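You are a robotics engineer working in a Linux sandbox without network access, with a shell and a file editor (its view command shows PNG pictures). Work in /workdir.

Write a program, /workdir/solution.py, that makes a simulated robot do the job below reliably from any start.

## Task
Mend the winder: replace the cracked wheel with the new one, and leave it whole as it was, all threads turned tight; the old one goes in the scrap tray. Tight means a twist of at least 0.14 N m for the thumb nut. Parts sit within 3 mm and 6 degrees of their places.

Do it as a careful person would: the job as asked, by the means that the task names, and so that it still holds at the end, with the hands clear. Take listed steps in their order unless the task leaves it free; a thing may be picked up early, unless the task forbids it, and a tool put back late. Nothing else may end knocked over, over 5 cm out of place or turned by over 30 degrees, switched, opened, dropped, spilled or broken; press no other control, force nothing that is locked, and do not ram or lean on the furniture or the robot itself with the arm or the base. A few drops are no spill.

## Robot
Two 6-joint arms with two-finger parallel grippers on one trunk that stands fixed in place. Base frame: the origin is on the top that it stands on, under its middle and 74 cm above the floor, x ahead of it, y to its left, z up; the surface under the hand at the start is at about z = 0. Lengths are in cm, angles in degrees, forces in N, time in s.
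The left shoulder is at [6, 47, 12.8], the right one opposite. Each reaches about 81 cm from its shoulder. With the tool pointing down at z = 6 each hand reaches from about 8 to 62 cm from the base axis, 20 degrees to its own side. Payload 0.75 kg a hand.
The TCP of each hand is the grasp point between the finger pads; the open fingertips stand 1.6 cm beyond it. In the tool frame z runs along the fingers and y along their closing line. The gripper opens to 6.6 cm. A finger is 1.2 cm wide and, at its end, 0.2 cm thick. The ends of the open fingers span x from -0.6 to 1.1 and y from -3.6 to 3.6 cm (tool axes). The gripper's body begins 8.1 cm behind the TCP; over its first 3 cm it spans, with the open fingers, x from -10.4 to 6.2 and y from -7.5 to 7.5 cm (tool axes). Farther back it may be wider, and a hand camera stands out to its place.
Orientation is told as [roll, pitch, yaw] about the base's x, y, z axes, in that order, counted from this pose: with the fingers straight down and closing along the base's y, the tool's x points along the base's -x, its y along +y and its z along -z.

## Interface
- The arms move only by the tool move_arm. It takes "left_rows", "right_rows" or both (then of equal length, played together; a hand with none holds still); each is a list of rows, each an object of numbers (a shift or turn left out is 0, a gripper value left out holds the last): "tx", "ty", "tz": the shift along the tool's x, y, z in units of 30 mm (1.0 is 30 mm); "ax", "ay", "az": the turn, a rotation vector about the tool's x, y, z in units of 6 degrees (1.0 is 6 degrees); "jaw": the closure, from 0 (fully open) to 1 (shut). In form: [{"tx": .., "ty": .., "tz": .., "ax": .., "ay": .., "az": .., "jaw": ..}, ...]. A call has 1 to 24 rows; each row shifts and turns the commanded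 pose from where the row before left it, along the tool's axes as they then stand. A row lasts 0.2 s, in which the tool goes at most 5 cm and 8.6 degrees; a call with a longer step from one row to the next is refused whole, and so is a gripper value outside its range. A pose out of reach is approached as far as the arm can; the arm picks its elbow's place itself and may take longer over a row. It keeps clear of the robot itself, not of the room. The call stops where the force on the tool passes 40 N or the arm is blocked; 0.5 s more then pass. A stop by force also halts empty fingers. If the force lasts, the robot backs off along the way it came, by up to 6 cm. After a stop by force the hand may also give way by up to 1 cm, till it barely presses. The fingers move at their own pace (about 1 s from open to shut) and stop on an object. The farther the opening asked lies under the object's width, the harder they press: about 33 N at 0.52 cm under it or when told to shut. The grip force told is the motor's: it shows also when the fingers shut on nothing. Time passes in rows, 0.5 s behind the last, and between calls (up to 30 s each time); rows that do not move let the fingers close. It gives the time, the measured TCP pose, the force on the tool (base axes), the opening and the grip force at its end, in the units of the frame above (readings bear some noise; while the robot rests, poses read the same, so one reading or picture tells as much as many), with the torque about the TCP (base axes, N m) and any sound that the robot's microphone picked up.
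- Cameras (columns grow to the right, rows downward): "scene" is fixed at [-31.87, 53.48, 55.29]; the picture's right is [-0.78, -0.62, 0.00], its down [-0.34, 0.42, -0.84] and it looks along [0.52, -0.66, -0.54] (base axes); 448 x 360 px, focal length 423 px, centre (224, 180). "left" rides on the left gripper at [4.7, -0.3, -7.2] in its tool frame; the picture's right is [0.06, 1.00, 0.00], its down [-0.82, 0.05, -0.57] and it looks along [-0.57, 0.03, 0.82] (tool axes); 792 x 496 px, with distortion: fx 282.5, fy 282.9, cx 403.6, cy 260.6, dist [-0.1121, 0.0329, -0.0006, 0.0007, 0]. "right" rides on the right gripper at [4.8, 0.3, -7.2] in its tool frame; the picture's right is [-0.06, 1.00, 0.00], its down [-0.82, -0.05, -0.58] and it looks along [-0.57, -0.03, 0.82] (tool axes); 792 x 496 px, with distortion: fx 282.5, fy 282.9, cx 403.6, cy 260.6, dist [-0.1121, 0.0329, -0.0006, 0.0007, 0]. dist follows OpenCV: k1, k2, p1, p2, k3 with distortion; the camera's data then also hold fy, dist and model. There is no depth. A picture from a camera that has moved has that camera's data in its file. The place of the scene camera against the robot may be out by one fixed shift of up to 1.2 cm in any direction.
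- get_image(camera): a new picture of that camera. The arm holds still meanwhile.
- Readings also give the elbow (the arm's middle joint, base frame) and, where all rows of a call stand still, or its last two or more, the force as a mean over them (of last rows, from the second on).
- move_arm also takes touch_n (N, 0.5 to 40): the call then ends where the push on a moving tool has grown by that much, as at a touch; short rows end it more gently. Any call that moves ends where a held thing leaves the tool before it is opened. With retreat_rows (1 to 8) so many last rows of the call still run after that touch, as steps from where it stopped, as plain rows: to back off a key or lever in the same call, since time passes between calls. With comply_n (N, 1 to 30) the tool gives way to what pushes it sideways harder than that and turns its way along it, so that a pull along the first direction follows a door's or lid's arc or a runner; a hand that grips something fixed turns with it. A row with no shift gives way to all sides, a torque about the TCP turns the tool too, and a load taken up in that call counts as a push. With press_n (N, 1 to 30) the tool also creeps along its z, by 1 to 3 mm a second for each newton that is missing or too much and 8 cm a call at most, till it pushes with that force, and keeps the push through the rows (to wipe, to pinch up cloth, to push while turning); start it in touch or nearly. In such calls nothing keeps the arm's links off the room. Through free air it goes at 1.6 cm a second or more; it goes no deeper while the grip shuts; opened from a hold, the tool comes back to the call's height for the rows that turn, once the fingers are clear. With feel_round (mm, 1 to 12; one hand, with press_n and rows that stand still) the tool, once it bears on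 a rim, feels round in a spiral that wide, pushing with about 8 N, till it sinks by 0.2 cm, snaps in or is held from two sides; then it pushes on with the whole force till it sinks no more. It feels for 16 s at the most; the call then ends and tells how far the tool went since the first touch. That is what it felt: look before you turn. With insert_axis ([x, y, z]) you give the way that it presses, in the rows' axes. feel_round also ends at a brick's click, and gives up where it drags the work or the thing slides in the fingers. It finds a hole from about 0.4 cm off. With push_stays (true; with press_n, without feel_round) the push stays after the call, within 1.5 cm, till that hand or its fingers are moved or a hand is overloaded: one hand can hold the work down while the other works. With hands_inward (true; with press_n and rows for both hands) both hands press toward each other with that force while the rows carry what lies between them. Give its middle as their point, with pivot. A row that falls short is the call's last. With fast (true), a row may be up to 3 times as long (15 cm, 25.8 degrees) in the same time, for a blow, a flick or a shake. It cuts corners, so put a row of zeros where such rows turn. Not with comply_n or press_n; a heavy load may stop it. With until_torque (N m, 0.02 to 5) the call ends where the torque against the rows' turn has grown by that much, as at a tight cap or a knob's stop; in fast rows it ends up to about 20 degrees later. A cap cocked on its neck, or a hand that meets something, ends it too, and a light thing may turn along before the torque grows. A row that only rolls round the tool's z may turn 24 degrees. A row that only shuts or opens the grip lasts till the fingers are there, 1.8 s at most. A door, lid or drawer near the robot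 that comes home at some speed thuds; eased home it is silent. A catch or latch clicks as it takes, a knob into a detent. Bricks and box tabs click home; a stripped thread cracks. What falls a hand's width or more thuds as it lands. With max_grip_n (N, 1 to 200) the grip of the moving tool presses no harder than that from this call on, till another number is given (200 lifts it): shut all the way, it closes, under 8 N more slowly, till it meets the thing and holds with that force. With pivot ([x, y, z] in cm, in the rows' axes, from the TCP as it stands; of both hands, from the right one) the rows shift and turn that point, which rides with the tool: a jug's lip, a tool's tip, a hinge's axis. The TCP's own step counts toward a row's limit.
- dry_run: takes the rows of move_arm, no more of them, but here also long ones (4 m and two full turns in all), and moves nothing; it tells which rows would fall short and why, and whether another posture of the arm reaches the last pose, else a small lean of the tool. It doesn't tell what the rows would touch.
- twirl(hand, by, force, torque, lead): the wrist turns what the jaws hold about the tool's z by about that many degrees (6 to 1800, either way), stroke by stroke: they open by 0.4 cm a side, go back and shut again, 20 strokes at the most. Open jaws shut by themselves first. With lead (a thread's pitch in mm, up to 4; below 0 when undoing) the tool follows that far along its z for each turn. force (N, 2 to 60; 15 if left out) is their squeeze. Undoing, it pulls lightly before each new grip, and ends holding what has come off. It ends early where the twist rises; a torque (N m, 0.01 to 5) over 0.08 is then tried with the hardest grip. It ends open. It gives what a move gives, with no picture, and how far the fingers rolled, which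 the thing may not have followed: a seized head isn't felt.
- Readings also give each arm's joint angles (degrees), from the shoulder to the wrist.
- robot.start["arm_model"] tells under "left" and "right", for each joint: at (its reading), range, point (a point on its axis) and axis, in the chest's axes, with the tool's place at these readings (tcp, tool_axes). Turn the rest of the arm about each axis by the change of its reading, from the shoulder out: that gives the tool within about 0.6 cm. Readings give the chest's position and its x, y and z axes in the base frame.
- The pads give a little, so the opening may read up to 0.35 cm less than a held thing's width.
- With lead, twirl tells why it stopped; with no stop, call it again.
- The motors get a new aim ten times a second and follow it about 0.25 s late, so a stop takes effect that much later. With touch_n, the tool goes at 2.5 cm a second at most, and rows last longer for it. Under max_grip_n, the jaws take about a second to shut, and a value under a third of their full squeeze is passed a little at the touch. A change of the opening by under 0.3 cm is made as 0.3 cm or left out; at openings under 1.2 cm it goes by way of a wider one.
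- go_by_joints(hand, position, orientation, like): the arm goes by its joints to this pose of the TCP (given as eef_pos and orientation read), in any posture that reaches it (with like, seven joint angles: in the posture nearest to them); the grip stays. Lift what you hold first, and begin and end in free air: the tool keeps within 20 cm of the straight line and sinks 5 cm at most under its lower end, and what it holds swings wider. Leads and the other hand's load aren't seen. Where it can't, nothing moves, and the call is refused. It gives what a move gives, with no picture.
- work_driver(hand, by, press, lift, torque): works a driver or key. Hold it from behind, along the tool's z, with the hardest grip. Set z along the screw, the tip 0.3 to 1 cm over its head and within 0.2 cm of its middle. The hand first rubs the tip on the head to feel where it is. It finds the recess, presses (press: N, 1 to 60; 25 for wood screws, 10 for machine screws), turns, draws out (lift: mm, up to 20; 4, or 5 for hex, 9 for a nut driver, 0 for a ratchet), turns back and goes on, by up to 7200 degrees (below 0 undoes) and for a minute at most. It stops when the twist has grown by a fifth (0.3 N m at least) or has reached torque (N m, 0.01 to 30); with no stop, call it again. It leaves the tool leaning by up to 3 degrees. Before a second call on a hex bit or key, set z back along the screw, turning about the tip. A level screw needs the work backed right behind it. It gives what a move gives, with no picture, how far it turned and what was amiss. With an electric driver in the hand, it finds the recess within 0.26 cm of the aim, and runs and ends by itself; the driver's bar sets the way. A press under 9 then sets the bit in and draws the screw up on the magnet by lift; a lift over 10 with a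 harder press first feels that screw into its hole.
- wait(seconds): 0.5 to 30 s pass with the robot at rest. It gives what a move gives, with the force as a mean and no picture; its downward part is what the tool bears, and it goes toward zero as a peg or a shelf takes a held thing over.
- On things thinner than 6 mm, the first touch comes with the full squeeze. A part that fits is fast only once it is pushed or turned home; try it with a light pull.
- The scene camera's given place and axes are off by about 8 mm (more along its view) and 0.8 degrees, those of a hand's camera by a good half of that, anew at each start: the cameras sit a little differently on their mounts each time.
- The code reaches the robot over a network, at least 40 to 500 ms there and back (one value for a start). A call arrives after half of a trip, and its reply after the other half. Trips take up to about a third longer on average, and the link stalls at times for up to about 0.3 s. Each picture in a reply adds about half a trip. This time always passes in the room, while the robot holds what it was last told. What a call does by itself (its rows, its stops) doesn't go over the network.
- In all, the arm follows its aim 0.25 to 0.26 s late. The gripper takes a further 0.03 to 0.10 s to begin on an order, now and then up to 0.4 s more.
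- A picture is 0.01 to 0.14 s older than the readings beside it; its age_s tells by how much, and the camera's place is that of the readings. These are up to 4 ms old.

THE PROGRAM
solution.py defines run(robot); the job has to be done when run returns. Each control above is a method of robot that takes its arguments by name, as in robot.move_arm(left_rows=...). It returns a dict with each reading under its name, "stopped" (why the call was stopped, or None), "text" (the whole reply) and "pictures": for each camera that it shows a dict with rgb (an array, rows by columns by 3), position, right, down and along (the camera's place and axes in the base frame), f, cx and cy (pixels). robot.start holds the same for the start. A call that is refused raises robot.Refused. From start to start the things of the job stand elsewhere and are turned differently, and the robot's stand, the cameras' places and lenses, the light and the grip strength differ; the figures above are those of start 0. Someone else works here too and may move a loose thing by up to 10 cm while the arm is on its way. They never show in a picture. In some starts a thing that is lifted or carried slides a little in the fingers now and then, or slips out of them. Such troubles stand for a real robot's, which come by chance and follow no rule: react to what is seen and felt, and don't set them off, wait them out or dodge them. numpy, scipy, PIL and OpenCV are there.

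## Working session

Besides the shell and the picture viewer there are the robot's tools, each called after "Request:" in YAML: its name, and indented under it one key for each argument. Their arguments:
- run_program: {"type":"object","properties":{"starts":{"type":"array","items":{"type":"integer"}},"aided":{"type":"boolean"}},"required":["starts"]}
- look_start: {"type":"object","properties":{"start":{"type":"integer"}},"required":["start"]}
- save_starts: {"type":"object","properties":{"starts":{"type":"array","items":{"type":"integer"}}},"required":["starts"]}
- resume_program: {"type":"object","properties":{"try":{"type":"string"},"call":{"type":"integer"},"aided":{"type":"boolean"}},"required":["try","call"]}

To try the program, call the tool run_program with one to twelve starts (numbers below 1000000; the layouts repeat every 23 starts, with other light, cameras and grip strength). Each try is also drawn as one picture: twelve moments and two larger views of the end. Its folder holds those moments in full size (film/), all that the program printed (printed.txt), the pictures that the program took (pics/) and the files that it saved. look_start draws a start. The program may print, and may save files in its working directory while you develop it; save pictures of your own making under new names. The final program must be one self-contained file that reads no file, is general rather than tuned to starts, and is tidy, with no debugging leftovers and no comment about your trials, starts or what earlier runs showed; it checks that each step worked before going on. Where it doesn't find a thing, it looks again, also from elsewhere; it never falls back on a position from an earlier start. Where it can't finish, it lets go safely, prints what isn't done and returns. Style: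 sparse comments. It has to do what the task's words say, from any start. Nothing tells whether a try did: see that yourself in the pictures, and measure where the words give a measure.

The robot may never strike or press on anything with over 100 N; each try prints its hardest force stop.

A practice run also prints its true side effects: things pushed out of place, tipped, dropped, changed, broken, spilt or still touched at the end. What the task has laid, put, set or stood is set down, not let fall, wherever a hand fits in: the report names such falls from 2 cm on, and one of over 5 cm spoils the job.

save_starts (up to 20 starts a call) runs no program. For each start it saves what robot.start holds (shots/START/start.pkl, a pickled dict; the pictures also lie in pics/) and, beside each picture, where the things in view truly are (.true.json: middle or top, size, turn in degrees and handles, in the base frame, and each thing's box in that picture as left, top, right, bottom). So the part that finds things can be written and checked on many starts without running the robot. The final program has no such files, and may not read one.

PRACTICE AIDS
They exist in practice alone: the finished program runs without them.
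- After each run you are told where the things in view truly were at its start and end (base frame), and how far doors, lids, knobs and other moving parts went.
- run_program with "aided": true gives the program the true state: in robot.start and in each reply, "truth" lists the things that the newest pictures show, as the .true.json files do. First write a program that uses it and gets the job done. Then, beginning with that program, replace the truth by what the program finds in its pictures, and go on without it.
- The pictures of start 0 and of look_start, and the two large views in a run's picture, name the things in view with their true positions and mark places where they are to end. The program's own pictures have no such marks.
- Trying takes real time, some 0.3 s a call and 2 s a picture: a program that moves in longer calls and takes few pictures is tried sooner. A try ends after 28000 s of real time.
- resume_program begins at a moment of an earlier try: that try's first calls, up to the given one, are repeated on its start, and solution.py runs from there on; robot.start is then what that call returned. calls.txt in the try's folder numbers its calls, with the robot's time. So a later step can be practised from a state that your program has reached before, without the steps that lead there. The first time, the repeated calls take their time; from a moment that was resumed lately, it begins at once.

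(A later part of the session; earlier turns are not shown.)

```bash
cd /workdir; cat src/d_arm.py src/e_site.py src/f_plan.py
```

```text
# ---------------------------------------------------------------- the arms

JOINTS = [0, 1, 3, 4, 5, 6]
SLACK = rad([0.27, 0.72, 0.42, 0.2, 0.22, 0.35])
SWING_LIMIT = rad(76.0)
WRIST = (0, 0, -20)
OPEN = 6.6
LEAST_ROOM = 5.0
FINGERTIPS = np.array([(x, y, 1.6) for x in (-1, 1) for y in (-4, 0, 4)])
ROW = ('tx', 'ty', 'tz', 'ax', 'ay', 'az')


class Arm:
    """One arm. T is the true tool pose: the readings, corrected by joint offsets that the camera measures."""

    def __init__(self, robot, side):
        self.robot, self.side, self.sign = robot, side, 1 if side == 'left' else -1
        model, chest = robot.start['arm_model'][side], np.array(robot.start['chest position'])
        self.q = self.zero = rad(model['at'])[JOINTS]
        self.limits = rad(model['range'])[JOINTS]
        self.points = np.array(model['point'])[JOINTS] + chest
        self.axes = np.array(model['axis'])[JOINTS]
        self.axes /= norm(self.axes, axis=1)[:, None]
        self.home = pose(Rotation.from_matrix(np.array(model['tool_axes']).T).as_matrix(), model['tcp'] + chest)
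        right, along = np.array([0.06 * self.sign, 0.9982, 0]), np.array([-0.574, 0.0345 * self.sign, 0.818])
        self.mount = pose(Rotation.from_matrix(np.c_[right, np.cross(along, right), along]).as_matrix(),
                          (4.745, -0.28 * self.sign, -7.175))
        self.offset = np.zeros(6)
        self.held, self.hold = None, None
        self.room = LEAST_ROOM
        self.read(robot.start)
        self.aim = self.q.copy()

    def chain(self, q):
        """Tool pose and Jacobian at joint angles q."""
        G, axes, points = np.eye(4), [], []
        for axis, point, R in zip(self.axes, self.points, rot(self.axes * (q - self.zero)[:, None])):
            axes.append(G[:3, :3] @ axis)
            points.append(apply(G, point))
            G = G @ pose(R, point - R @ point)
        T, axes = G @ self.home, np.array(axes)
        return T, np.r_[np.cross(axes, T[:3, 3] - np.array(points)).T, axes.T]

    def solve(self, T, q):
        for _ in range(40):
            F, J = self.chain(q)
            step = np.linalg.solve(J, diff(F, T))
            q = q + step * min(1, 0.4 / max(abs(step).max(), 1e-9))
            if abs(step).max() < 1e-4:
                break
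        return q

    def read(self, reply):
        side = self.side
        turn = Rotation.from_euler('xyz', reply[side + '_orientation'], degrees=True).as_matrix()
        self.q = self.solve(pose(turn @ DOWN, reply[side + '_eef_pos']), rad(reply[side + '_joint angles'])[JOINTS])
        self.force, self.torque = np.array(reply[side + '_ft_force']), np.array(reply[side + '_wrist_torque'])
        self.opening, self.squeeze = reply[side + '_opening'], reply[side + '_grip_force']
        self.reply = reply

    @property
    def T(self):
        return self.chain(self.q + self.offset)[0]

    def hull(self):
        return self.held.hull(self.hold) if self.held else FINGERTIPS

    def load(self):
        return [(self.held.shape, self.T @ self.hold)] if self.held else []

    def swing(self, T):
        wrist = apply(T, WRIST) - self.points[1]
        return np.arctan2(-self.sign * wrist[1], wrist[0])

    def stretch(self, T):
        return norm(apply(T, WRIST) - self.points[1])

    def reaches(self, T, margin):
        """Whether the tool can be at T with a margin (degrees), the upper arm leaning outward by room at most."""
        swing = self.swing(T)
        roll = wrap(deg(swing) + self.sign * yaw_of(T @ pose(DOWN)))
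        if not 19 < self.stretch(T) < 59 or swing - self.offset[0] > SWING_LIMIT - rad(margin) or abs(roll) > 160:
            return False
        q = self.solve(T, np.r_[swing, rad([0, 80, 0, 100, roll])])
        inside = (abs(q - self.offset - self.limits.mean(1)) < np.diff(self.limits)[:, 0] / 2 - rad(3)).all()
        outward = -30 * np.sin(q[1]) * np.sin(q[0])
        return inside and q[4] > rad(15) and abs(q[3]) < rad(80) and outward < self.room - 0.7 * margin

    def route(self, start, goal, step):
        """Poses on a straight line from start to goal, rolling the way that the wrist allows."""
        ends = []
        for T in (start, goal):
            tilt = np.cross(T[:3, 2], UP)
            tilt *= np.arccos(min(1, -T[2, 2])) / max(norm(tilt), 1e-9)
            middle = -self.sign * deg(self.swing(T))
            yaw = middle + wrap(yaw_of(pose(rot(-tilt) @ T[:3, :3] @ DOWN)) - middle)
            ends.append(np.r_[T[:3, 3], tilt, rad(yaw)])
        d = ends[1] - ends[0]
        n = int(max(1, np.ceil(norm(d[:3]) / step), np.ceil(deg(norm(d[3:])) / 7)))
        return [pose(rot(v[3:6]) @ rot(UP * v[6]) @ DOWN, v[:3]) for v in np.linspace(ends[0], ends[1], n + 1)[1:]]

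    def rows(self, aims):
        rows, last = [], self.chain(self.aim)[0]
        for aim in aims:
            T = self.chain(aim)[0]
            step = inv(last) @ T
            rows.append(dict(zip(ROW, map(float, np.r_[step[:3, 3] / 3, deg(rvec(step[:3, :3])) / 6]))))
            last = T
        return rows

    def send(self, rows, **options):
        self.read(self.robot.move_arm(**{self.side + '_rows': rows}, **options))
        return bool(self.reply['stopped']) or 'out of reach' in self.reply['text']

    def follow(self, poses, free=True, **options):
        """Go through true poses, leading each joint by its frictional slack. False if the move was cut short."""
        q, aims, lead = self.q, [self.aim], np.zeros(6)
        for T in poses:
            before, q = q, self.solve(T, q + self.offset) - self.offset
            lead = np.clip(lead + (q - before) / rad(0.12), -1, 1)
            aim = q + lead * SLACK
            d = diff(self.chain(aims[-1])[0], self.chain(aim)[0])
            n = 1 + int(max(norm(d[:3]) / 4.7, deg(norm(d[3:])) / 8.3))
            aims += list(np.linspace(aims[-1], aim, n + 1)[1:])
        aims = aims[1:]
        for k in range(0, len(aims), 24):
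            if self.send(self.rows(aims[k:k + 24]), **options):
                self.aim = self.q.copy()
                return False
            self.aim = aims[k:k + 24][-1]
        if free:
            lag = self.aim - self.q
            miss = np.where(abs(lead) == 1, lag - lead * SLACK, lag - np.clip(lag, -SLACK, SLACK))
            self.aim = self.aim - 0.5 * miss - 0.5 * (miss - np.clip(miss, -rad(0.4), rad(0.4)))
        return True

    def move(self, T, step=3.0, **options):
        return self.follow(self.route(self.T, T, step), **options)

    def lift(self, height, step=1.0, **options):
        return self.move(raised(self.T, height), step, **options)

    def roll(self, angle, **options):
        """Turn the wrist alone, counter-clockwise seen from above."""
        n = int(np.ceil(abs(angle) / 23))
        stopped = self.send([dict(az=-angle / n / 6)] * n, **options)
        self.aim[5] = self.q[5] if stopped else self.aim[5] + self.sign * rad(angle)
        return not stopped

    def settle(self, T, within=0.07, tries=6, point=(0, 0, 0)):
        for _ in range(tries):
            e = apply(T, point) - apply(self.T, point)
            if norm(e * (1, 1, 0.5)) < within and deg(norm(diff(self.T, T)[3:])) < 1:
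                return True
            self.move(T)
        return False

    def jaws(self, opening, newtons=200):
        self.send([dict(jaw=float(np.clip(1 - opening / OPEN, 0, 1)))], max_grip_n=newtons)

    def look(self):
        view = View(self.robot.get_image(camera=self.side)['pictures'][self.side], self.T @ self.mount)
        mask_fingers(view, self.T, self.opening)
        view.arm, view.q = self, self.q
        return view

    def camera(self, q):
        return self.chain(q + self.offset)[0] @ self.mount

    def calibrate(self, pic):
        """Find the camera's true mount from the outline of the fingers."""
        view, shape, cov = View(pic, self.mount), finger_shape(self.opening), spread(0.6, 0.6, self.mount[:3, 3])
        guesses = [pose(p=self.mount[:3, :3] @ (a, b, c)) for a in (-0.4, 0.4) for b in (-0.4, 0.4) for c in (-1, 0, 1)]
        best = max((fit_shape(view, shape, T, cov, (), (24, 16, 10, 6, 4, 2, 2), np.eye(4)) for T in guesses), key=lambda f: f.count)
        if best.support > 0.6:
            self.mount = inv(best.T) @ self.mount
        return best.support > 0.6


def hand(point, yaw, lean=0.0, side=0.0):
    """Tool pose with the fingers down and closing across the direction yaw; the wrist leans toward yaw."""
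    return pose(rot(UP * rad(yaw)) @ rot((0, rad(lean), 0)) @ rot((rad(side), 0, 0)) @ DOWN, point)


# ---------------------------------------------------------------- the site

CELL = 0.5
TABLE = np.stack(np.meshgrid(np.arange(-4, 56, CELL), np.arange(-72, 72.1, CELL), [0.0], indexing='ij'), -1)[:, :, 0]
TENT = np.array([21.0, 9.65, 26.5])
UNDERSIDE = np.array([(x, y, -5.5) for x in (-3.5, 3.5) for y in (-7.5, 0, 7.5)]
                     + [(x, y, z) for x, z in ((-10.4, -9.3), (6.2, -6.5)) for y in (-2.3, 2.3)])
BODY = np.array([*UNDERSIDE, *(UNDERSIDE - 4 * UP)] + [(x, y, z) for x, y in circle(5, n=8)[0] for z in (1.6, -20)])


class Site:
    """The winder's pose W, estimated together with both arms' joint offsets; the bare table; the leaflet."""

    def __init__(self, arms):
        self.arms, self.W, self.leaflet = arms, None, None
        self.cov = np.diag(np.r_[rad(np.tile([2, 2, 2, 3, 3, 4], 2)), 0, 0, 0] ** 2)
        self.last = {arm: arm.q for arm in arms}
        self.wood, self.bare, self.free = {}, np.zeros(TABLE.shape[:2], bool), np.zeros(TABLE.shape[:2])

    def loosen(self, shift, turn):
        self.cov[12:, 12:] += np.diag([shift, shift, rad(turn)]) ** 2

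    def sensitivity(self, arm):
        H, k = np.zeros((6, 15)), 6 * self.arms.index(arm)
        H[:, k:k + 6] = swivel(arm.T[:3, 3] - self.W[:3, 3]) @ arm.chain(arm.q + arm.offset)[1]
        H[[0, 1, 5], [12, 13, 14]] = -1
        return H

    def expect(self, arm):
        """Allow for what the joints' errors may have changed by; gives how far off the winder may then appear."""
        k = 6 * self.arms.index(arm) + np.arange(6)
        self.cov[k, k] += (rad(0.08) + abs(arm.q - self.last[arm]) * (0.015, 0.015, 0.015, 0.01, 0.01, 0.002)) ** 2
        self.last[arm] = arm.q
        self.loosen(0.02, 0.05)
        H = self.sensitivity(arm)
        return 4 * H @ self.cov @ H.T + spread((0.3, 0.3, 0.1), (0.3, 0.3, 1))

    def update(self, arm, fit):
        """Kalman step from a fit of the winder in this arm's newest picture."""
        seen, noise = inv(arm.T) @ fit.T, fit.cov + spread(0.005, 0.02)
        H, miss = self.sensitivity(arm), diff(fit.T, self.W)
        if miss @ np.linalg.solve(H @ self.cov @ H.T + noise, miss) > 40:
            self.loosen(norm(miss[:2]), deg(abs(miss[5])))
        total = np.zeros(15)
        for _ in range(3):
            H, miss = self.sensitivity(arm), diff(arm.T @ seen, self.W)
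            gain = self.cov @ H.T @ inv(H @ self.cov @ H.T + noise)
            step = gain @ (miss + H @ total) - total
            total += step
            for k, each in enumerate(self.arms):
                each.offset = each.offset + step[6 * k:6 * k + 6]
            self.W = nudge(self.W, np.array([step[12], step[13], 0, 0, 0, step[14]]))
        self.cov -= gain @ H @ self.cov

    def learn_wood(self, view):
        pts, out = rectangle(-6.5, 12.5, -6.6, 6.6, 1.4)
        ring = np.vstack([pts + 2 * out, pts + 3.5 * out])
        uv = view.project(apply(self.W, np.c_[ring, np.zeros(len(ring))]))
        self.wood[view.arm] = np.median(view.sample(view.tints()[0], uv[view.clear(uv)][None])[0], 0)

    def bare_pixels(self, view):
        chroma, sharpness = view.tints()
        bare = (norm(chroma - self.wood[view.arm], axis=2) < 0.115) & (sharpness < 0.027)
        return cv2.medianBlur(bare.astype(np.uint8), 5)

    def map_table(self, view):
        uv = view.project(TABLE)
        seen = view.clear(uv) & (norm(TABLE - view.C[:3, 3], axis=2) < 1.6 * view.C[2, 3])
        self.bare[seen] = (view.sample(cv2.erode(self.bare_pixels(view), np.ones((3, 3))), uv) > 0)[seen]

    def chart(self, outlines):
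        """Each cell's distance from the nearest thing on the map or in these outlines."""
        bare = self.bare.astype(np.uint8)
        for X in outlines + [apply(self.W, BASE.P)]:
            cv2.fillConvexPoly(bare, cv2.convexHull(np.int32((X - TABLE[0, 0])[:, 1::-1] / CELL + 0.5)), 0)
        self.free = cv2.distanceTransform(np.pad(bare, 1), cv2.DIST_L2, 5)[1:-1, 1:-1] * CELL

    def space(self, X):
        i, j = np.moveaxis((X - TABLE[0, 0])[..., :2] / CELL + 0.5, -1, 0).astype(int)
        return self.free[np.clip(i, 0, len(self.free) - 1), np.clip(j, 0, self.free.shape[1] - 1)]

    def find_walls(self):
        """A wall may stand where the bare table ends beside each arm."""
        for arm in self.arms:
            rows = (TABLE[:, 0, 0] > 19) & (TABLE[:, 0, 0] < 34)
            outer = self.bare[rows][:, ::arm.sign][:, TABLE[0, :, 1] >= 46]
            ends = 46 + CELL * np.cumprod(outer, 1).sum(1)
            arm.room = max(LEAST_ROOM, np.median(ends[ends > 48]) - 50.5 if (ends > 48).any() else 0)

    def find_leaflet(self, views):
        """The tent-folded leaflet, if it stands beyond the winder: there the bare table ends along its front's outline."""
        along, up = np.linspace(-19, 19, 14), np.linspace(0.04, 0.4, 7)
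        rings = [np.array([(x, -TENT[1] - 1.2 * d, -3.3 * min(d, 0)) for x in along]
                          + [(s * (TENT[0] + 1.2 * d), TENT[1] * (u - 1), TENT[2] * u) for s in (-1, 1) for u in up]) for d in (1.5, -0.7)]
        places = np.array([(x, y, 0) for x in np.arange(self.W[0, 3] + 16, 58) for y in np.arange(-20.0, 21)])
        masks, best = [self.bare_pixels(view) for view in views], 0.6
        for yaw in range(-114, -65, 3):
            agree, seen = np.zeros((2, len(places), len(rings[0])))
            for view, mask in zip(views, masks):
                outside, inside = (view.project(places[:, None] + apply(flat(yaw=yaw), ring)) for ring in rings)
                clear = view.clear(outside) & view.clear(inside)
                agree += clear & (view.sample(mask, outside) > view.sample(mask, inside))
                seen += clear
            score = np.minimum(*(agree[:, k].sum(1) / (seen[:, k].sum(1) + 2) for k in (slice(14), slice(14, None))))
            score += 0.2 * agree.sum(1) / (seen.sum(1) + 2)
            if score.max() > best:
                best, self.leaflet = score.max(), flat(*places[score.argmax()], yaw)
        return best

    def clearance(self, poses):
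        """The gripper's least distance from the leaflet at these tool poses."""
        if self.leaflet is None:
            return np.inf
        x, y, z = np.vstack([apply(inv(self.leaflet) @ T, BODY) for T in poses]).T
        gaps = np.array([abs(x) - TENT[0], 0.94 * (abs(y) - TENT[1] * (1 - z / TENT[2])), z - TENT[2]])
        return gaps.max(0).min()

    def off_winder(self, X):
        """Level distance of points from the winder's base."""
        x, y, _ = apply(inv(self.W), X).T
        return np.hypot(np.maximum(abs(x - 3) - 9.5, 0), np.maximum(abs(y) - 6.6, 0))

    def aloft(self, T, hull, least=0.0):
        """T, raised till the points hull (in the tool's frame) pass over the winder and the low things on the table."""
        X = apply(T, hull)
        height = 10.2 if self.W is None else np.interp(self.off_winder(X), (2, 7), (10.2, 5.8))
        return raised(T, max(least, (height - X[:, 2]).max()))

    def headroom(self, T):
        """How far the gripper's body is above the winder and the low things on the table."""
        X = apply(T, UNDERSIDE)
        return (X[:, 2] - np.where(self.off_winder(X) < 1.5, 7.2, np.where(self.space(X) < 1.5, 3.3, 0))).min()

    def parking(self, arm, footprint):
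        """Places for a thing on the bare table, each with a cost: near, roomy and easy to get to is best."""
        spots, axle = TABLE[::3, ::3].reshape(-1, 3), self.W[:3, 3]
        x, y = spots[:, 0] - 6, 47 - spots[:, 1] * arm.sign
        spots = spots[(self.space(spots) > 3) & (abs(np.hypot(x, y) - 37) < 15) & (y > 0) & (x > 4)]
        turns = [flat(yaw=yaw) for yaw in range(0, 360, 15)]
        room = np.array([self.space(spots[:, None] + apply(T, footprint)).min(1) for T in turns]).T
        way = axle + (spots - axle)[:, None] * np.linspace(0, 1, 12)[:, None]
        cost = norm(spots - axle, axis=1) * (0.15 + 0.1 * np.maximum(0, 4 - self.space(way)).mean(1))
        cost += np.maximum(0, 20 - 0.24 * spots[:, 1] * arm.sign - spots[:, 0])
        cost += [4 * max(0, 5 - self.clearance([hand(spot + UP * 2, 0)])) for spot in spots]
        cost = np.where(room > 1.2, cost[:, None] + 2 * np.maximum(0, 4 - room), np.inf)
        places = []
        for _ in range(6):
            if (cost < np.inf).any():
                k = cost.min(1).argmin()
                places += [(c, shifted(T, spots[k])) for c, T in zip(cost[k], turns) if c < np.inf]
                cost[norm(spots - spots[k], axis=1) < 4] = np.inf
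        return sorted(places, key=first)


# ---------------------------------------------------------------- planning

HOVER = 2.7
TIP = np.array([0.0, 0.0, 1.6])
LEANS = (0, 3, 6, 9, 12, 15, 18, 21, 25, 29, 33, 37, 41, 45)


class Miss(Exception):
    """A step has not worked."""


def ensure(ok, trouble):
    if not ok:
        raise Miss(trouble)


def spins(T):
    return [(0, T @ flat(yaw=yaw)) for yaw in range(0, 360, 10)]


def apart(A, B):
    return norm(A[:2, 3] - B[:2, 3])


class Part:
    """A loose thing. Its frame is on its axis at its underside; it looks the same after a turn by period."""

    def __init__(self, name, shape, radius, period=0, seat=0.0, entry=AXLE_TOP, depth=0.0, width=0.0, pad=0.2, turns=(0,)):
        self.name, self.shape, self.radius, self.period = name, shape, radius, period
        self.seat, self.entry = seat, entry
        self.depth, self.width, self.pad, self.turns = depth, width, pad, turns
        self.gap = width + min(1.5, 0.42 * width)
        self.T, self.seen = None, False

    def grip(self, turn, lean):
        """Tool pose in the part's frame, with the fingertips at the height depth."""
        return hand((0, 0, self.depth), turn, lean) @ pose(p=-TIP - (self.pad, 0, 0))

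    def hull(self, hold):
        """The lowest points of the fingers and of the part in their hold, in the tool's frame."""
        return np.vstack([FINGERTIPS, apply(hold, self.shape.P[::5]), apply(hold, self.shape.P[::5] * (1, 1, 0))])

    def alike(self, T):
        return [(0, T)] if self.period else spins(T)

    def footprint(self):
        return np.r_[self.shape.P[::4], np.c_[circle(self.gap / 2 + 0.5, n=8)[0], np.zeros(8)]]

    def attitudes(self, floor, tilts=(0,)):
        """Ways in which the part may lie with its lowest point at the height floor."""
        base, found = np.r_[self.shape.P, self.shape.P * (1, 1, 0)], []
        for tilt in tilts:
            for way in circle(1, n=12)[1] if tilt else [(0, 0)]:
                R = rot(np.r_[way, 0] * rad(tilt))
                T = pose(R, UP * (floor - (base @ R[2]).min()))
                found += [flat(yaw=yaw) @ T for yaw in np.arange(0, self.period or 1, 7.5)]
        return found


def effort(site, arm, T, hull, margin=1.5, bound=np.inf):
    """How awkward it is to work at T and straight above it; infinite if the arm can't, or if it is beyond bound."""
    cost = 0.03 * abs(wrap(yaw_of(T @ pose(DOWN)))) + 0.15 * tilt_of(T @ pose(DOWN))
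    if cost > bound:
        return np.inf
    top = site.aloft(T, hull, HOVER)
    room = min(site.clearance([T, top]), site.headroom(T) + 1)
    cost += 2 * max(0, arm.stretch(top) - 54) + 3 * max(0, 4 - room)
    return cost if cost < bound and room > 1.5 and arm.reaches(T, margin) and arm.reaches(top, margin) else np.inf


def easiest(site, arm, part, G, places, margin=1.5, bound=np.inf):
    """The effort for the easiest of these places of the part in the grip G, and that place."""
    hull, best = part.hull(inv(G)), (np.inf, None)
    for cost, T in places:
        best = min(best, (cost + effort(site, arm, T @ G, hull, margin, min(bound, best[0]) - cost), T), key=first)
    return best


def plan_grip(site, part, T, goals):
    """The arm and the grip that best take the part from T to one of goals(arm)."""
    best, places = (np.inf, None, None), {arm: goals(arm) for arm in site.arms}
    for lean, arm, turn in product(LEANS, site.arms, part.turns):
        G, cost = part.grip(turn, lean), 0.2 * lean + 0.05 * abs(wrap(turn, 90))
        least = min(map(first, places[arm]), default=np.inf)
        if cost + least < best[0]:
            there, source = easiest(site, arm, part, G, part.alike(T), bound=best[0] - cost - least)
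            if there < np.inf:
                cost += there + easiest(site, arm, part, G, places[arm], bound=best[0] - cost - there)[0]
                best = min(best, (cost, arm, inv(T) @ source @ G), key=first)
    return best[1:]


def plan_strokes(site, nut):
    """The arm, lean and range of yaw that give the longest strokes on the nut."""
    best, centre = (0, None), site.W[:3, 3] + UP * nut.seat
    for lean in (0, 6, 9, 12, 15, 18, 21):
        for arm in site.arms:
            G = nut.grip(0, lean)
            if best[0] > 180:
                break
            yaws = -arm.sign * deg(arm.swing(flat(*centre) @ G)) + np.arange(-155, 156, 5)
            run = []
            for yaw in yaws:
                T = flat(*centre, yaw) @ G
                run = run[-56:] + [yaw] if effort(site, arm, T, nut.hull(inv(G))) < np.inf else []
                if len(run) > 6:
                    worth = run[-1] - run[0] - 3 * lean - 30 * max(0, arm.stretch(T) - 52)
                    best = max(best, (worth, arm, lean, run[0], run[-1]), key=first)
    ensure(best[1], 'no arm can turn the nut')
    return best[1:]


def plan_path(site, arm, start, goal):
    """Tool poses from start to goal that keep within reach and clear of the leaflet."""
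    direct, hull = arm.route(start, goal, 3.5), arm.hull()
    middle, options = direct[len(direct) // 2], []
    for x, y in ((0, 0), (-4, 4), (4, 0), (-8, 8), (8, 0), (-12, 12)):
        via = shifted(middle, (x, y * arm.sign, 0))
        poses = arm.route(start, via, 3.5) + arm.route(via, goal, 3.5) if x else direct
        poses = [site.aloft(T, hull) for T in poses]
        reached, room = all(arm.reaches(T, 0.3) for T in poses[:-1]), site.clearance(poses)
        if reached and room >= min(3, site.clearance([start, goal]) - 0.5):
            return poses
        options.append((reached and room > 1, room, poses))
    return max(options, key=lambda o: o[:2])[2]


def lookout(site, arm, point):
    """A tool pose from which the point is seen from well above, clear of the fingers."""
    for height, lean in ((24, 10), (24, 16), (24, 22), (19, 22), (19, 30), (16, 38), (22, 0), (18, -12)):
        T = hand((0, 0, height), 0, lean)
        eye, ray = apply(T, arm.mount[:3, 3]), T[:3, :3] @ (-0.17, 0, 0.98)
        spot = np.r_[point[:2], 0] - eye + ray * eye[2] / ray[2]
        for forward in (0, 4):
            U = shifted(T, spot + (forward, 0, 0))
            if arm.reaches(U, 1.5) and site.clearance([U]) > 2:
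                return U
    return None
```

```bash
cd /workdir; cat src/g_eyes.py; cat dev/hook.py
```

```text
# ---------------------------------------------------------------- finding things

class Eyes:
    """Keeps track of the winder and the loose things. A mounted part's pose is kept in the winder's frame."""

    def __init__(self, site, things):
        self.site, self.things, self.mounted = site, things, {}

    def where(self, part):
        return self.site.W @ self.mounted[part] if part in self.mounted else part.T

    def note(self, part, T):
        if tilt_of(T) < 5:
            top = UP * part.shape.P[:, 2].mean()
            T = flat(*apply(T, top) - top, yaw_of(T))
        local = inv(self.site.W) @ T
        part.T, part.seen = T, True
        self.mounted.pop(part, None)
        if norm(local[:2, 3]) < 0.7 and local[2, 3] > part.seat - 0.6:
            self.mounted[part] = local

    def cover(self, arm, but=None):
        """The things that may hide edges from this arm's camera."""
        return [(part.shape, self.where(part)) for part in self.mounted if part is not but] + arm.load()

    def winder(self, view):
        """Refit the winder in this picture, searching all of it if need be."""
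        site, arm = self.site, view.arm
        fit = Fit(None) if site.W is None else best_fit(view, BASE, [site.W], site.expect(arm), self.cover(arm))
        if fit.support < 0.6 or fit.count < 25:
            whole = Shape((BASE, 0), *[(part.shape, T[2, 3]) for part, T in self.mounted.items()])
            guesses = candidates(view, BASE, (16, 0), 24, [flat(yaw=yaw) for yaw in range(0, 360, 6)], 0.6, 4)
            cov = spread((2, 2, 0.01), (0.01, 0.01, 6)) + spread(1, 4, arm.T[:3, 3] - guesses[0][:3, 3])
            fit = best_fit(view, whole, guesses, cov, arm.load())
            if fit.support < 0.6 or fit.count < 80:
                return False
            if site.W is None:
                site.W = flat(*fit.T[:2, 3], 0, yaw_of(fit.T))
                site.loosen(10, 20)
                site.expect(arm)
        site.update(arm, fit)
        view.C = arm.camera(view.q)
        return True

    def outlines(self, but=None):
        return [apply(part.T, part.shape.P) for part in self.things if part.seen and part is not but and part not in self.mounted]

    def plausible(self, view, part, fit):
        others = [self.where(other) for other in self.things if other.seen and other is not part and other.width]
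        if part.width and any(norm(fit.T[:3, 3] - T[:3, 3]) < 0.6 for T in others):
            return False
        return (fit.support > 0.6 and fit.count > 20 and -1.2 < fit.T[2, 3] < 9
                and not view.off_colour(part.shape, fit.T, self.cover(view.arm, part)))

    def refit(self, view, part):
        """Refit a thing near its last place."""
        cov = spread((0.08, 0.08, 0.4), (1.5, 1.5, 5)) if part in self.mounted else spread((1, 1, 0.6), (4, 4, 6))
        fit = best_fit(view, part.shape, [self.where(part)], cov, self.cover(view.arm, part))
        if self.plausible(view, part, fit):
            self.note(part, fit.T)
            return True
        return False

    def search(self, view, part, centre, radius, fallen=True):
        """Look for a thing within radius of centre: on the table, and if it may have fallen, on the axle or aslant."""
        self.mounted.pop(part, None)
        rounds, axle = [(centre, radius, part.attitudes(0.4))], self.site.W[:2, 3]
        if fallen and part.width:
            rounds += [(axle, 1, part.attitudes(part.seat + 0.3)), (axle, 11, part.attitudes(2.5)),
                       (centre, 11, part.attitudes(0.7, (12, 25, 38, 50)))]
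        best = Fit(None)
        for middle, reach, attitudes in rounds:
            if best.support < 0.8:
                count = min(10, 4 + len(attitudes) // 12)
                for T in candidates(view, part.shape, middle, reach, attitudes, 0.2 + 0.045 * part.radius, count):
                    fit = best_fit(view, part.shape, [T], spread((1.5, 1.5, 0.9), 7), self.cover(view.arm))
                    if fit.merit > best.merit and fit.count > len(part.shape.P) / 4 and self.plausible(view, part, fit):
                        best = fit
        if best.merit:
            turn = yaw_of(inv(best.T) @ part.T) if part.period and part.T is not None else 0
            self.note(part, best.T @ flat(yaw=turn - wrap(turn, part.period or 360)))
        return best.merit > 0

    def map_table(self, view):
        """Bring the map up to date round the held part."""
        view = copy.copy(view)
        view.mask = view.mask.copy()
        outline = cv2.convexHull(view.project(apply(view.arm.T, view.arm.hull())).astype(np.int32))
        cv2.fillConvexPoly(view.mask, outline, 1)
        view.mask = cv2.dilate(view.mask, np.ones((21, 21), np.uint8))
        self.site.map_table(view)
        self.site.chart(self.outlines())

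    def in_hand(self, view):
        """Refit the held part, which may have slid or swung between the fingers."""
        arm, view = view.arm, copy.copy(view)
        view.C, lever = arm.mount, TIP - 0.3 * UP - arm.hold[:3, 3]
        fit = best_fit(view, arm.held.shape, [arm.hold], spread((0.3, 0.06, 0.3), (1, 4, 1.5), lever))
        if fit.support < 0.7:
            guesses = [nudge(arm.hold, swivel(lever) @ (x, 0, z, 0, rad(swing), 0))
                       for x in (-0.4, 0, 0.4) for z in (-0.3, 0.3) for swing in (-16, 0, 16)]
            again = best_fit(view, arm.held.shape, guesses, spread((0.4, 0.1, 0.4), (3, 10, 4), lever))
            fit = again if again.merit > 1.15 * fit.merit else fit
        ensure(fit.support > 0.5, f'the {arm.held.name} is not seen in the hand')
        arm.hold = fit.T


# ---- dev hooks
import pickle as _pk, time as _time
_LOG = open('log.txt', 'w')
np.set_printoptions(suppress=True, linewidth=220, precision=2)
def log(*a): print(*a, file=_LOG, flush=True)
_N = [0]; _TR = {}; _T = [0]; _DEPTH = [0]
def _ori(T): return Rotation.from_matrix(T[:3, :3] @ DOWN).as_euler('xyz', degrees=True).round(1)
def _po(T): return f"{T[:3, 3].round(2)} {Rotation.from_matrix(T[:3, :3]).as_euler('xyz', degrees=True).round(1)}"
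def _notes(r): return [l for l in r['text'].split('\n') if l and not l.startswith(('left_', 'right_', 'chest', 't:')) and 'joints allow' not in l]
_read = Arm.read
def _rd(s, r):
    _read(s, r); _T[0] = r['t']
    log(f"      [{r['t']:.0f}] {s.side[0]}", s.T[:3, 3].round(2), _ori(s.T), 'F', s.force, 'Mz', s.torque[2], 'op', s.opening, s.squeeze, (r['stopped'] or '')[:70], *([n[:90] for n in _notes(r) if not r['stopped']] if r['t'] else []))
Arm.read = _rd
def _look(s):
    r = s.robot.get_image(camera=s.side); pic = r['pictures'][s.side]
    view = View(pic, s.T @ s.mount); mask_fingers(view, s.T, s.opening); _N[0] += 1; view.arm, view.q = s, s.q
    _TR.clear(); _TR.update({t['name']: t for t in r.get('truth') or [] if 'centre' in t})
    j = _JOB[0]
    _pk.dump(dict(pic=pic, T=s.T, mount=s.mount, opening=s.opening, q=s.q, offset=s.offset, side=s.side, truth=r.get('truth'), t=s.reply['t'],
                  W=j.site.W, bare=j.site.bare, leaflet=j.site.leaflet, cov=j.site.cov, wood={a.side: w for a, w in j.site.wood.items()}, arms=[(a.q, a.offset, a.mount, a.room) for a in j.arms], seen=[p.name for p in j.eyes.things if p.seen], held=s.held and s.held.name, hold=s.hold, mounted={p.name: T for p, T in j.eyes.mounted.items()}, parts={p.name: p.T for p in j.eyes.things}), open(f'v{_N[0]:03d}.pkl', 'wb'))
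    log('    look', _N[0], s.side); view.n = _N[0]
    return view
Arm.look = _look
_JOB = [None]; _init = Job.__init__
def _in(s, robot): _JOB[0] = s; _init(s, robot)
Job.__init__ = _in
_bf = best_fit; _LAST = [None]
def best_fit(*a, **k):
    f = _bf(*a, **k); _LAST[0] = f; _FITS.append(f'{f.support:.2f}/{f.count:.0f}'); return f
_FITS = []
def _true(name):
    t = _TR.get(name)
    if not t: return None
    if name == 'bobbin winder': return flat(*t['centre'][:2], 0, t['yaw']) @ flat(-3)
    T = flat(*t['centre'][:2], t['foot_top_z'][0], t['yaw'])
    return T @ flat(.55) if name == 'crank' else T
def _tr(name):
    T, W = _true(name), _true('bobbin winder')
    if T is None: return ''
    if W is not None and apart(T, W) < 3: T = inv(W) @ T; return f"TRUEw {T[:3, 3].round(2)} yaw {yaw_of(T):.0f} tilt {_TR[name]['tilt']}"
    return f"TRUE {T[:3, 3].round(2)} yaw {yaw_of(T):.0f} tilt {_TR[name]['tilt']}"
def _rel(j, T):
    L = inv(j.site.W) @ T
    return 'w' + _po(L) if norm(L[:2, 3]) < 3 else _po(T)
def _wrap(cls, name, after=None, level=1):
    f = getattr(cls, name)
    def g(s, *a, **k):
        args = ' '.join(getattr(x, 'name', None) or getattr(x, 'side', None) or (f'{x:.1f}' if isinstance(x, (int, float)) else '') for x in a)
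        if not after: log(' ' * level + f'{name.upper()} {args} t={_T[0]:.0f}')
        del _FITS[:]
        try: r = f(s, *a, **k)
        except Miss as e:
            if not hasattr(e, 'told'): e.told = 1; log('!! MISS in', name, ':', e, *_FITS)
            raise
        if after: log(' ' * level + name, args, *_FITS, after(s, r, *a))
        return r
    setattr(cls, name, g)
for _n in 'survey find find_winder take_off throw_out put_on recover'.split(): _wrap(Job, _n, level=0)
for _n in 'close_in take carry set_down thread offer release'.split(): _wrap(Job, _n)
_wrap(Job, 'swing', lambda s, r, *a: f'twist {r:.2f}', 2)
_wrap(Job, 'lower', lambda s, r, arm, T, *a: f'touched {r} dz {arm.T[2, 3] - T[2, 3]:.2f} ' + (_rel(s, arm.T @ arm.hold) if arm.held else ''), 2)
_wrap(Eyes, 'winder', lambda s, r, v: f"{r} {s.site.W is not None and np.r_[s.site.W[:2, 3], yaw_of(s.site.W)].round(2)} {deg(v.arm.offset).round(1)} " + (f"TRUE {_true('bobbin winder')[:2, 3].round(2)} {_TR['bobbin winder']['yaw']}" if 'bobbin winder' in _TR else ''), 3)
for _n in ('refit', 'search'): _wrap(Eyes, _n, lambda s, r, v, p, *a: f"{r} {_rel(s, p.T) if r else ''} {_tr(p.name)}", 3)
_wrap(Eyes, 'in_hand', lambda s, r, v: f"hold {v.arm.hold[:3, 3].round(2)} {_ori(v.arm.hold)} at {_rel(s, v.arm.T @ v.arm.hold)} {_tr(v.arm.held.name)}", 3)
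_pg, _ps = plan_grip, plan_strokes
def plan_grip(site, part, T, goals):
    t = _time.process_time(); arm, G = _pg(site, part, T, goals); log('  plan', part.name, arm and (arm.side, _ori(T @ G)), f'{_time.process_time() - t:.1f}s'); return arm, G
def plan_strokes(site, nut):
    t = _time.process_time(); r = _ps(site, nut); log('  strokes', r[0].side, np.round(r[1:]), f'{_time.process_time() - t:.1f}s'); return r
_fl = Site.find_leaflet
def _fl2(s, views):
    r = _fl(s, views); log('  leaflet', round(r, 2), s.leaflet is not None and _po(s.leaflet), 'rooms', [float(a.room) for a in s.arms]); _pk.dump(s.bare, open('bare.pkl', 'wb'))
Site.find_leaflet = _fl2
```

```bash
cd /workdir; cat src/h_job.py
```

```text
# ---------------------------------------------------------------- the job

PITCH = 0.125
TRIES = 7
LOOKOUTS = [(16, 0), (13, 22), (13, -22), (27, 33), (27, -33), (5, 28), (5, -28), (26, 12), (26, -12)]


class Job:
    def __init__(self, robot):
        self.robot = robot
        self.arms = [Arm(robot, 'left'), Arm(robot, 'right')]
        self.site = Site(self.arms)
        self.nut = Part('thumb nut', nut_shape(), 1.4, seat=6.3, depth=0.4, width=2.72, pad=0)
        self.crank = Part('crank', crank_shape(), 6.2, 360, 5.3, depth=0.25, width=2.53,
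                          turns=[end + turn for end in (0, 180) for turn in (0, -12, 12, -24, 24)])
        self.bridge = Part('bearing bridge', bridge_shape(), 6.7, 180, 3.6, 5.3, depth=0.2, width=4.13, turns=(90, -90))
        self.old = Part('cracked wheel', wheel_shape(ANY, BRASS), 4.2, seat=1.8, depth=2.1, width=2.72)
        self.new = Part('new wheel', wheel_shape(DARK, STEEL), 4.2, seat=1.8, depth=2.1, width=2.72)
        self.tray = Part('scrap tray', tray_shape(), 8.8, 90)
        self.eyes = Eyes(self.site, [self.nut, self.crank, self.bridge, self.old, self.new, self.tray])
        for part in (self.old, self.bridge, self.crank, self.nut):
            self.eyes.mounted[part], part.seen = flat(z=part.seat), True
        self.busy, self.tight = None, False

    # ---- moving about

    def go(self, arm, poses, **options):
        done = arm.follow(poses, **options)
        self.check_hold(arm)
        ensure(done, f'the {arm.side} arm was stopped: {arm.reply["stopped"] or "out of reach"}')

    def check_hold(self, arm):
        part = arm.held
        if part and arm.opening < part.width - 0.7:
            part.T, part.seen, arm.held = arm.T @ arm.hold, False, None
            raise Miss(f'the {part.name} slipped out')

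    def rise(self, arm):
        top = self.site.aloft(arm.T, arm.hull())
        if top[2, 3] > arm.T[2, 3] + 0.8:
            self.go(arm, arm.route(arm.T, top, 1.0 if arm.held else 1.5))

    def travel(self, arm, goal):
        """Go to goal, or to straight above it if it is low."""
        if self.busy not in (None, arm):
            self.rest(self.busy)
        self.busy = arm
        self.rise(arm)
        self.go(arm, plan_path(self.site, arm, arm.T, self.site.aloft(goal, arm.hull())))

    def rest(self, arm):
        self.travel(arm, hand((27, 35 * arm.sign, 24), 0, 10))
        self.busy = None

    def lower(self, arm, T, floor, newtons):
        """Go down toward T till the tool is borne. A touch above the height floor counts only if it stays."""
        for _ in range(5):
            before = arm.T[2, 3]
            done = arm.move(T, 0.4, free=False, touch_n=newtons)
            self.check_hold(arm)
            if done or arm.T[2, 3] < floor or arm.T[2, 3] > before - 0.2:
                break
        return not done

    # ---- looking

    def survey(self):
        site, views = self.site, []
        for arm in self.arms:
            calibrated = arm.calibrate(self.robot.start['pictures'][arm.side])
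            self.rest(arm)
            if not calibrated:
                arm.calibrate(self.robot.get_image(camera=arm.side)['pictures'][arm.side])
            views.append(arm.look())
        for arm in self.arms:
            self.travel(arm, hand((20, 20 * arm.sign, 25), 0, 22))
            views.append(arm.look())
            views.append(self.find_winder(arm))
        for view in views:
            view.C = view.arm.camera(view.q)
        for view in views[3::2]:
            site.learn_wood(view)
        for view in views[::-1]:
            site.map_table(view)
        site.find_walls()
        site.find_leaflet([views[k] for k in (0, 1, 2, 4)])
        for part in (self.new, self.tray):
            any(self.eyes.search(view, part, (14, 24 * view.arm.sign), 22, False) for view in views[2::2] + views[:2])
        site.chart(self.eyes.outlines())

    def find_winder(self, arm):
        x, y = (16, 2 * arm.sign) if self.site.W is None else self.site.W[:2, 3]
        for dx, dy in ((0, 0), (0, 8), (6, 4), (-4, 10), (8, 14)):
            T = lookout(self.site, arm, (x + dx, y + dy * arm.sign))
            if T is not None:
                self.travel(arm, T)
                view = arm.look()
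                if self.eyes.winder(view):
                    return view
        raise Miss('the winder is not found')

    def find(self, part):
        last = (16, 0) if part.T is None else tuple(part.T[:2, 3])
        for point in sorted(LOOKOUTS + [last], key=lambda p: norm(np.subtract(p, last))):
            arm = self.busy if self.busy and abs(point[1]) < 6 else self.arms[int(point[1] < 0)]
            T = lookout(self.site, arm, point)
            if T is not None:
                self.travel(arm, T)
                view = arm.look()
                if norm(point - self.site.W[:2, 3]) < 12:
                    self.eyes.winder(view)
                if self.eyes.search(view, part, point, 20):
                    return
        raise Miss(f'the {part.name} is not found')

    def watch(self, arm):
        """Measure the held part and the winder."""
        view = arm.look()
        if arm.held:
            self.eyes.in_hand(view)
        if not self.eyes.winder(view):
            self.find_winder(arm)
            raise Miss('the winder was not where it had been')
        return view

    def sight(self, arm, part):
        """Measure a thing's place; gives how far that is from where it was thought to be."""
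        before = self.eyes.where(part)
        view = self.watch(arm) if part in self.eyes.mounted else arm.look()
        part.T = self.eyes.where(part)
        part.seen = self.eyes.refit(view, part) or self.eyes.search(view, part, part.T[:, 3], 12)
        ensure(part.seen, f'the {part.name} is not where it was')
        return apart(before, part.T)

    # ---- picking and placing

    def parking(self, arm, part):
        self.site.chart(self.eyes.outlines(part))
        return self.site.parking(arm, part.footprint())

    def close_in(self, arm, part, G):
        """Bring the open fingers down round the part to the grip G; False if the part has moved."""
        over = flat(z=HOVER) @ G
        self.travel(arm, self.eyes.where(part) @ over)
        arm.jaws(part.gap)
        if self.sight(arm, part) > 1.5 or effort(self.site, arm, part.T @ G, part.hull(inv(G)), 0.5) == np.inf:
            return False
        self.go(arm, arm.route(arm.T, part.T @ over, 1.5))
        if self.sight(arm, part) > 1:
            return False
        T = part.T @ G
        arm.settle(part.T @ over, 0.1, 3)
        self.lower(arm, T, T[2, 3] + 0.2, 10)
        ensure(arm.T[2, 3] < T[2, 3] + 0.5, f'the fingers met something over the {part.name}')
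        arm.settle(T, 0.1, 3)
        return True

    def shut(self, arm, part, newtons):
        arm.jaws(0, newtons)
        ensure(-0.45 < arm.opening - part.width < 0.3, f'the fingers did not close on the {part.name}')

    def take(self, arm, part):
        hold = inv(arm.T) @ self.eyes.where(part)
        arm.held, arm.hold = part, shifted(hold, (0, -apply(hold, UP * (part.depth + 0.4))[1], 0))
        self.eyes.mounted.pop(part, None)
        part.seen = False
        self.rise(arm)
        self.eyes.in_hand(arm.look())

    def pick(self, part, goals):
        for _ in range(4):
            T = self.eyes.where(part)
            arm, G = plan_grip(self.site, part, T, goals)
            if not arm:
                arm, G = plan_grip(self.site, part, T, lambda arm: self.parking(arm, part))
            ensure(arm, f'no arm can take the {part.name}')
            if self.close_in(arm, part, G):
                self.shut(arm, part, 25)
                self.take(arm, part)
                return arm
        raise Miss(f'the {part.name} keeps moving')

    def choose(self, arm, places):
        cost, place = easiest(self.site, arm, arm.held, inv(arm.hold), places, 0.5)
        ensure(cost < np.inf, f'the {arm.held.name} cannot be placed as it is held')
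        return place

    def release(self, arm):
        part, T = arm.held, arm.T @ arm.hold
        arm.jaws(part.gap)
        arm.held = None
        self.eyes.note(part, T)
        self.go(arm, arm.route(arm.T, raised(arm.T, 3.5), 1.0))
        self.sight(arm, part)

    def set_down(self, arm, place):
        T = place @ inv(arm.hold)
        self.go(arm, arm.route(arm.T, raised(T, 4), 1.5))
        touched = self.lower(arm, raised(T, -1.5), T[2, 3] + 0.5, 6)
        ensure(touched and arm.T[2, 3] < T[2, 3] + 1.1, f'the {arm.held.name} found no clear place to lie on')
        self.release(arm)

    def carry(self, arm, place):
        self.travel(arm, place @ inv(arm.hold))
        view = arm.look()
        self.eyes.in_hand(view)
        self.eyes.map_table(view)

    def park(self, arm):
        for _ in range(4):
            place = self.choose(arm, self.parking(arm, arm.held))
            self.carry(arm, place)
            if self.site.space(apply(place, arm.held.footprint())).min() > 0.7:
                return self.set_down(arm, self.choose(arm, [(0, place)]))
        raise Miss(f'there is no room for the {arm.held.name}')

    def draw_near(self, arm, T):
        """Stop beside T, where the held part does not hide what lies under it."""
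        way = (arm.T[:3, 3] - T[:3, 3]) * (0.3, 1, 0)
        if norm(way) > 4:
            self.travel(arm, shifted(self.site.aloft(T, arm.hull(), 8), way * 10 / norm(way)))

    def tray_places(self, arm=None):
        return spins(flat(*self.tray.T[:2, 3], 0.4))

    def scrap(self, arm):
        for _ in range(3):
            self.draw_near(arm, self.choose(arm, self.tray_places()) @ inv(arm.hold))
            if self.sight(arm, self.tray) < 3:
                break
        place = self.choose(arm, self.tray_places())
        self.carry(arm, place)
        self.set_down(arm, place)

    def seats(self, part):
        return part.alike(self.site.W @ flat(z=part.seat))

    def offer(self, arm, seat, aside):
        """Hold the part just over the top of the axle, or of the pins, in line with its seat."""
        part = arm.held
        over = flat(*aside, part.entry + 0.5 - part.seat) @ seat
        for _ in range(4):
            arm.settle(self.site.W @ over @ inv(arm.hold), 0.06, 4, arm.hold[:3, 3])
            self.watch(arm)
            if apart(self.site.W @ over, arm.T @ arm.hold) < 0.09:
                break

    def thread(self, arm, seat, goal):
        """Lower the held part over the axle till it is borne below the height goal."""
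        part, site = arm.held, self.site
        self.draw_near(arm, site.W @ seat @ inv(arm.hold))
        self.watch(arm)
        self.travel(arm, site.W @ seat @ inv(arm.hold))
        self.watch(arm)
        for aside in ((0, 0), (0, 0), (0.12, 0), (-0.06, 0.1), (-0.06, -0.1)):
            ensure(effort(site, arm, site.W @ seat @ inv(arm.hold), arm.hull(), 0.2) < np.inf, f'the {part.name} has slid too far')
            self.offer(arm, seat, aside)
            T = site.W @ flat(*aside) @ seat @ inv(arm.hold)
            self.lower(arm, raised(T, -0.8), T[2, 3] + goal - part.seat, 7)
            if (arm.T @ arm.hold)[2, 3] < goal:
                return
            self.go(arm, arm.route(arm.T, raised(T, part.entry + 0.5 - part.seat), 0.5))
        raise Miss(f'the {part.name} does not go on')

    def mount(self, arm):
        part = arm.held
        self.thread(arm, inv(self.site.W) @ self.choose(arm, self.seats(part)), part.seat + 0.25)
        self.release(arm)

    # ---- the nut

    def nut_pose(self, yaw, lean, rise=0.0):
        return flat(*self.site.W[:2, 3], self.eyes.mounted[self.nut][2, 3] + rise, yaw) @ self.nut.grip(0, lean)

    def swing(self, arm, lean, start, end, loaded):
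        """Turn the hand about the axle; gives the twist that is then read, counted along the turn."""
        if lean:
            yaws = np.linspace(start, end, int(abs(end - start) / 7) + 2)[1:]
            self.go(arm, [self.nut_pose(yaw, lean, loaded * PITCH * (yaw - start) / 360) for yaw in yaws], free=not loaded)
        else:
            ensure(arm.roll(end - start), 'the wrist was stopped')
        return -arm.torque[2] * np.sign(end - start)

    def regrip(self, arm, yaw, lean, newtons):
        """With the open fingers round the nut, measure it, centre on it and shut."""
        self.sight(arm, self.nut)
        ensure(self.nut in self.eyes.mounted, 'the nut is not on the axle')
        arm.settle(self.nut_pose(yaw, lean), 0.08, 3)
        self.shut(arm, self.nut, newtons)

    def reach_nut(self, arm, yaw, lean):
        ensure(self.close_in(arm, self.nut, inv(self.eyes.where(self.nut)) @ self.nut_pose(yaw, lean)), 'the nut has moved')

    def unscrew(self):
        nut = self.nut
        arm, lean, first, last = plan_strokes(self.site, nut)
        self.tight = False
        self.reach_nut(arm, first, lean)
        idle = self.swing(arm, lean, first, first + 25, False)
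        end, stiff, turned = first + 25, True, 0
        while turned < 10 * 360:
            self.swing(arm, lean, end, first, False)
            self.regrip(arm, first, lean, 200 if stiff else 14)
            end = first + 25 if stiff else last
            twist = self.swing(arm, lean, first, end, True)
            turned += 120 if stiff else end - first
            stiff = twist > idle + 0.1
            if not stiff and self.eyes.mounted[nut][2, 3] + PITCH * (end - first) / 360 > 6.95:
                T = arm.T
                arm.lift(0.8, free=False)
                if arm.T[2, 3] > T[2, 3] + 0.55:
                    self.take(arm, nut)
                    return arm
                arm.move(T, free=False)
            arm.jaws(nut.gap)
        raise Miss('the nut does not come off')

    def screw_on(self):
        nut = self.nut
        arm, lean, first, last = plan_strokes(self.site, nut)
        if nut not in self.eyes.mounted:
            self.bring_nut(arm, lean, last)
            self.swing(arm, lean, last, first, True)
            arm.jaws(nut.gap)
        else:
            self.reach_nut(arm, first, lean)
        self.swing(arm, lean, first, last, False)
        idle = self.swing(arm, lean, last, last - 25, False)
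        end, turned, snug = last - 25, 0, False
        while not snug:
            ensure(turned < 10 * 360, 'the nut does not run down')
            self.swing(arm, lean, end, last, False)
            self.regrip(arm, last, lean, 14)
            end, turned = first, turned + last - first
            snug = self.swing(arm, lean, last, end, True) > idle + 0.08 and self.eyes.mounted[nut][2, 3] < nut.seat + 0.3
            arm.jaws(nut.gap)
        firm = 0
        for _ in range(16):
            self.swing(arm, lean, end, last, False)
            self.regrip(arm, last, lean, 200)
            end = last - 25
            firm = firm + 1 if self.swing(arm, lean, last, end, True) > idle + 0.17 else 0
            arm.jaws(nut.gap)
            if firm == 2:
                self.tight = True
                self.go(arm, arm.route(arm.T, raised(arm.T, 3.5), 1.0))
                self.sight(arm, nut)
                return
        raise Miss('the nut does not get tight')

    def bring_nut(self, arm, lean, yaw):
        nut, G = self.nut, self.nut.grip(0, lean)
        for _ in range(4):
            cost, source = easiest(self.site, arm, nut, G, spins(nut.T))
            ensure(cost < np.inf, 'the nut is out of reach')
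            if self.close_in(arm, nut, inv(nut.T) @ source @ G):
                break
        else:
            raise Miss('the nut keeps moving')
        self.shut(arm, nut, 25)
        self.take(arm, nut)
        tool = flat(*self.site.W[:2, 3], nut.seat, yaw) @ G
        self.thread(arm, flat(0, 0, nut.seat, yaw_of(inv(self.site.W) @ tool @ arm.hold)), 7.45)
        self.eyes.note(nut, arm.T @ arm.hold)
        arm.held = None

    # ---- the steps

    def parked(self, part):
        return part not in self.eyes.mounted and abs(apply(inv(self.site.W @ flat(3)), part.T[:3, 3])[:2] / (10, 7)).max() > 1.2

    def scrapped(self, part):
        return part not in self.eyes.mounted and abs(apply(inv(self.tray.T), part.T[:3, 3])).max() < 2.6

    def seated(self, part):
        if part not in self.eyes.mounted:
            return False
        T = self.eyes.mounted[part]
        return (norm(T[:3, 3] - UP * part.seat) < 0.25 and tilt_of(T) < 4
                and (abs(wrap(yaw_of(T), part.period)) < 4 if part.period else part is not self.nut or self.tight))

    def take_off(self, part):
        if part is self.nut and part in self.eyes.mounted:
            self.park(self.unscrew())
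        else:
            self.park(self.pick(part, lambda arm: self.parking(arm, part)))

    def throw_out(self, part):
        self.scrap(self.pick(part, self.tray_places))

    def put_on(self, part):
        if part is self.nut:
            self.screw_on()
        else:
            self.mount(self.pick(part, lambda arm: self.seats(part)))

    def recover(self):
        """Back to empty hands, clear of everything."""
        for arm in self.arms:
            for _ in range(3):
                try:
                    if arm.held:
                        self.park(arm)
                    if arm is self.busy:
                        arm.jaws(min(max(arm.opening + 1, 4.2), OPEN))
                        self.rise(arm)
                    break
                except (Miss, self.robot.Refused) as trouble:
                    print('While clearing up:', trouble)

    def next_step(self):
        """What is to be done next, and with which part; None once the job is done."""
        stack = [self.new, self.bridge, self.crank, self.nut]
        for part in stack[::-1] + [self.old]:
            if not part.seen and part.T is not None:
                return self.find, part
        sound = 0 if self.old in self.eyes.mounted else [self.seated(part) for part in stack + [self.tray]].index(False)
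        for part in stack[:sound:-1]:
            if not self.parked(part):
                return self.take_off, part
        for part in (self.tray, self.new):
            if not part.seen:
                return self.find, part
        if not self.scrapped(self.old):
            return self.throw_out, self.old
        return (self.put_on, stack[sound]) if sound < len(stack) else None

    def mend(self):
        self.survey()
        tries = Counter()
        while step := self.next_step():
            action, part = step
            tries[step] += 1
            ensure(tries[step] <= TRIES, f'the {part.name} could not be brought to its place')
            try:
                action(part)
            except (Miss, self.robot.Refused) as trouble:
                print('Trying again:', trouble)
                self.recover()
        self.rest(self.busy)


def run(robot):
    job = Job(robot)
    try:
        job.mend()
        print('The winder is mended and the cracked wheel is in the scrap tray.')
    except (Miss, robot.Refused) as trouble:
        job.recover()
        print('Not done:', trouble)
```

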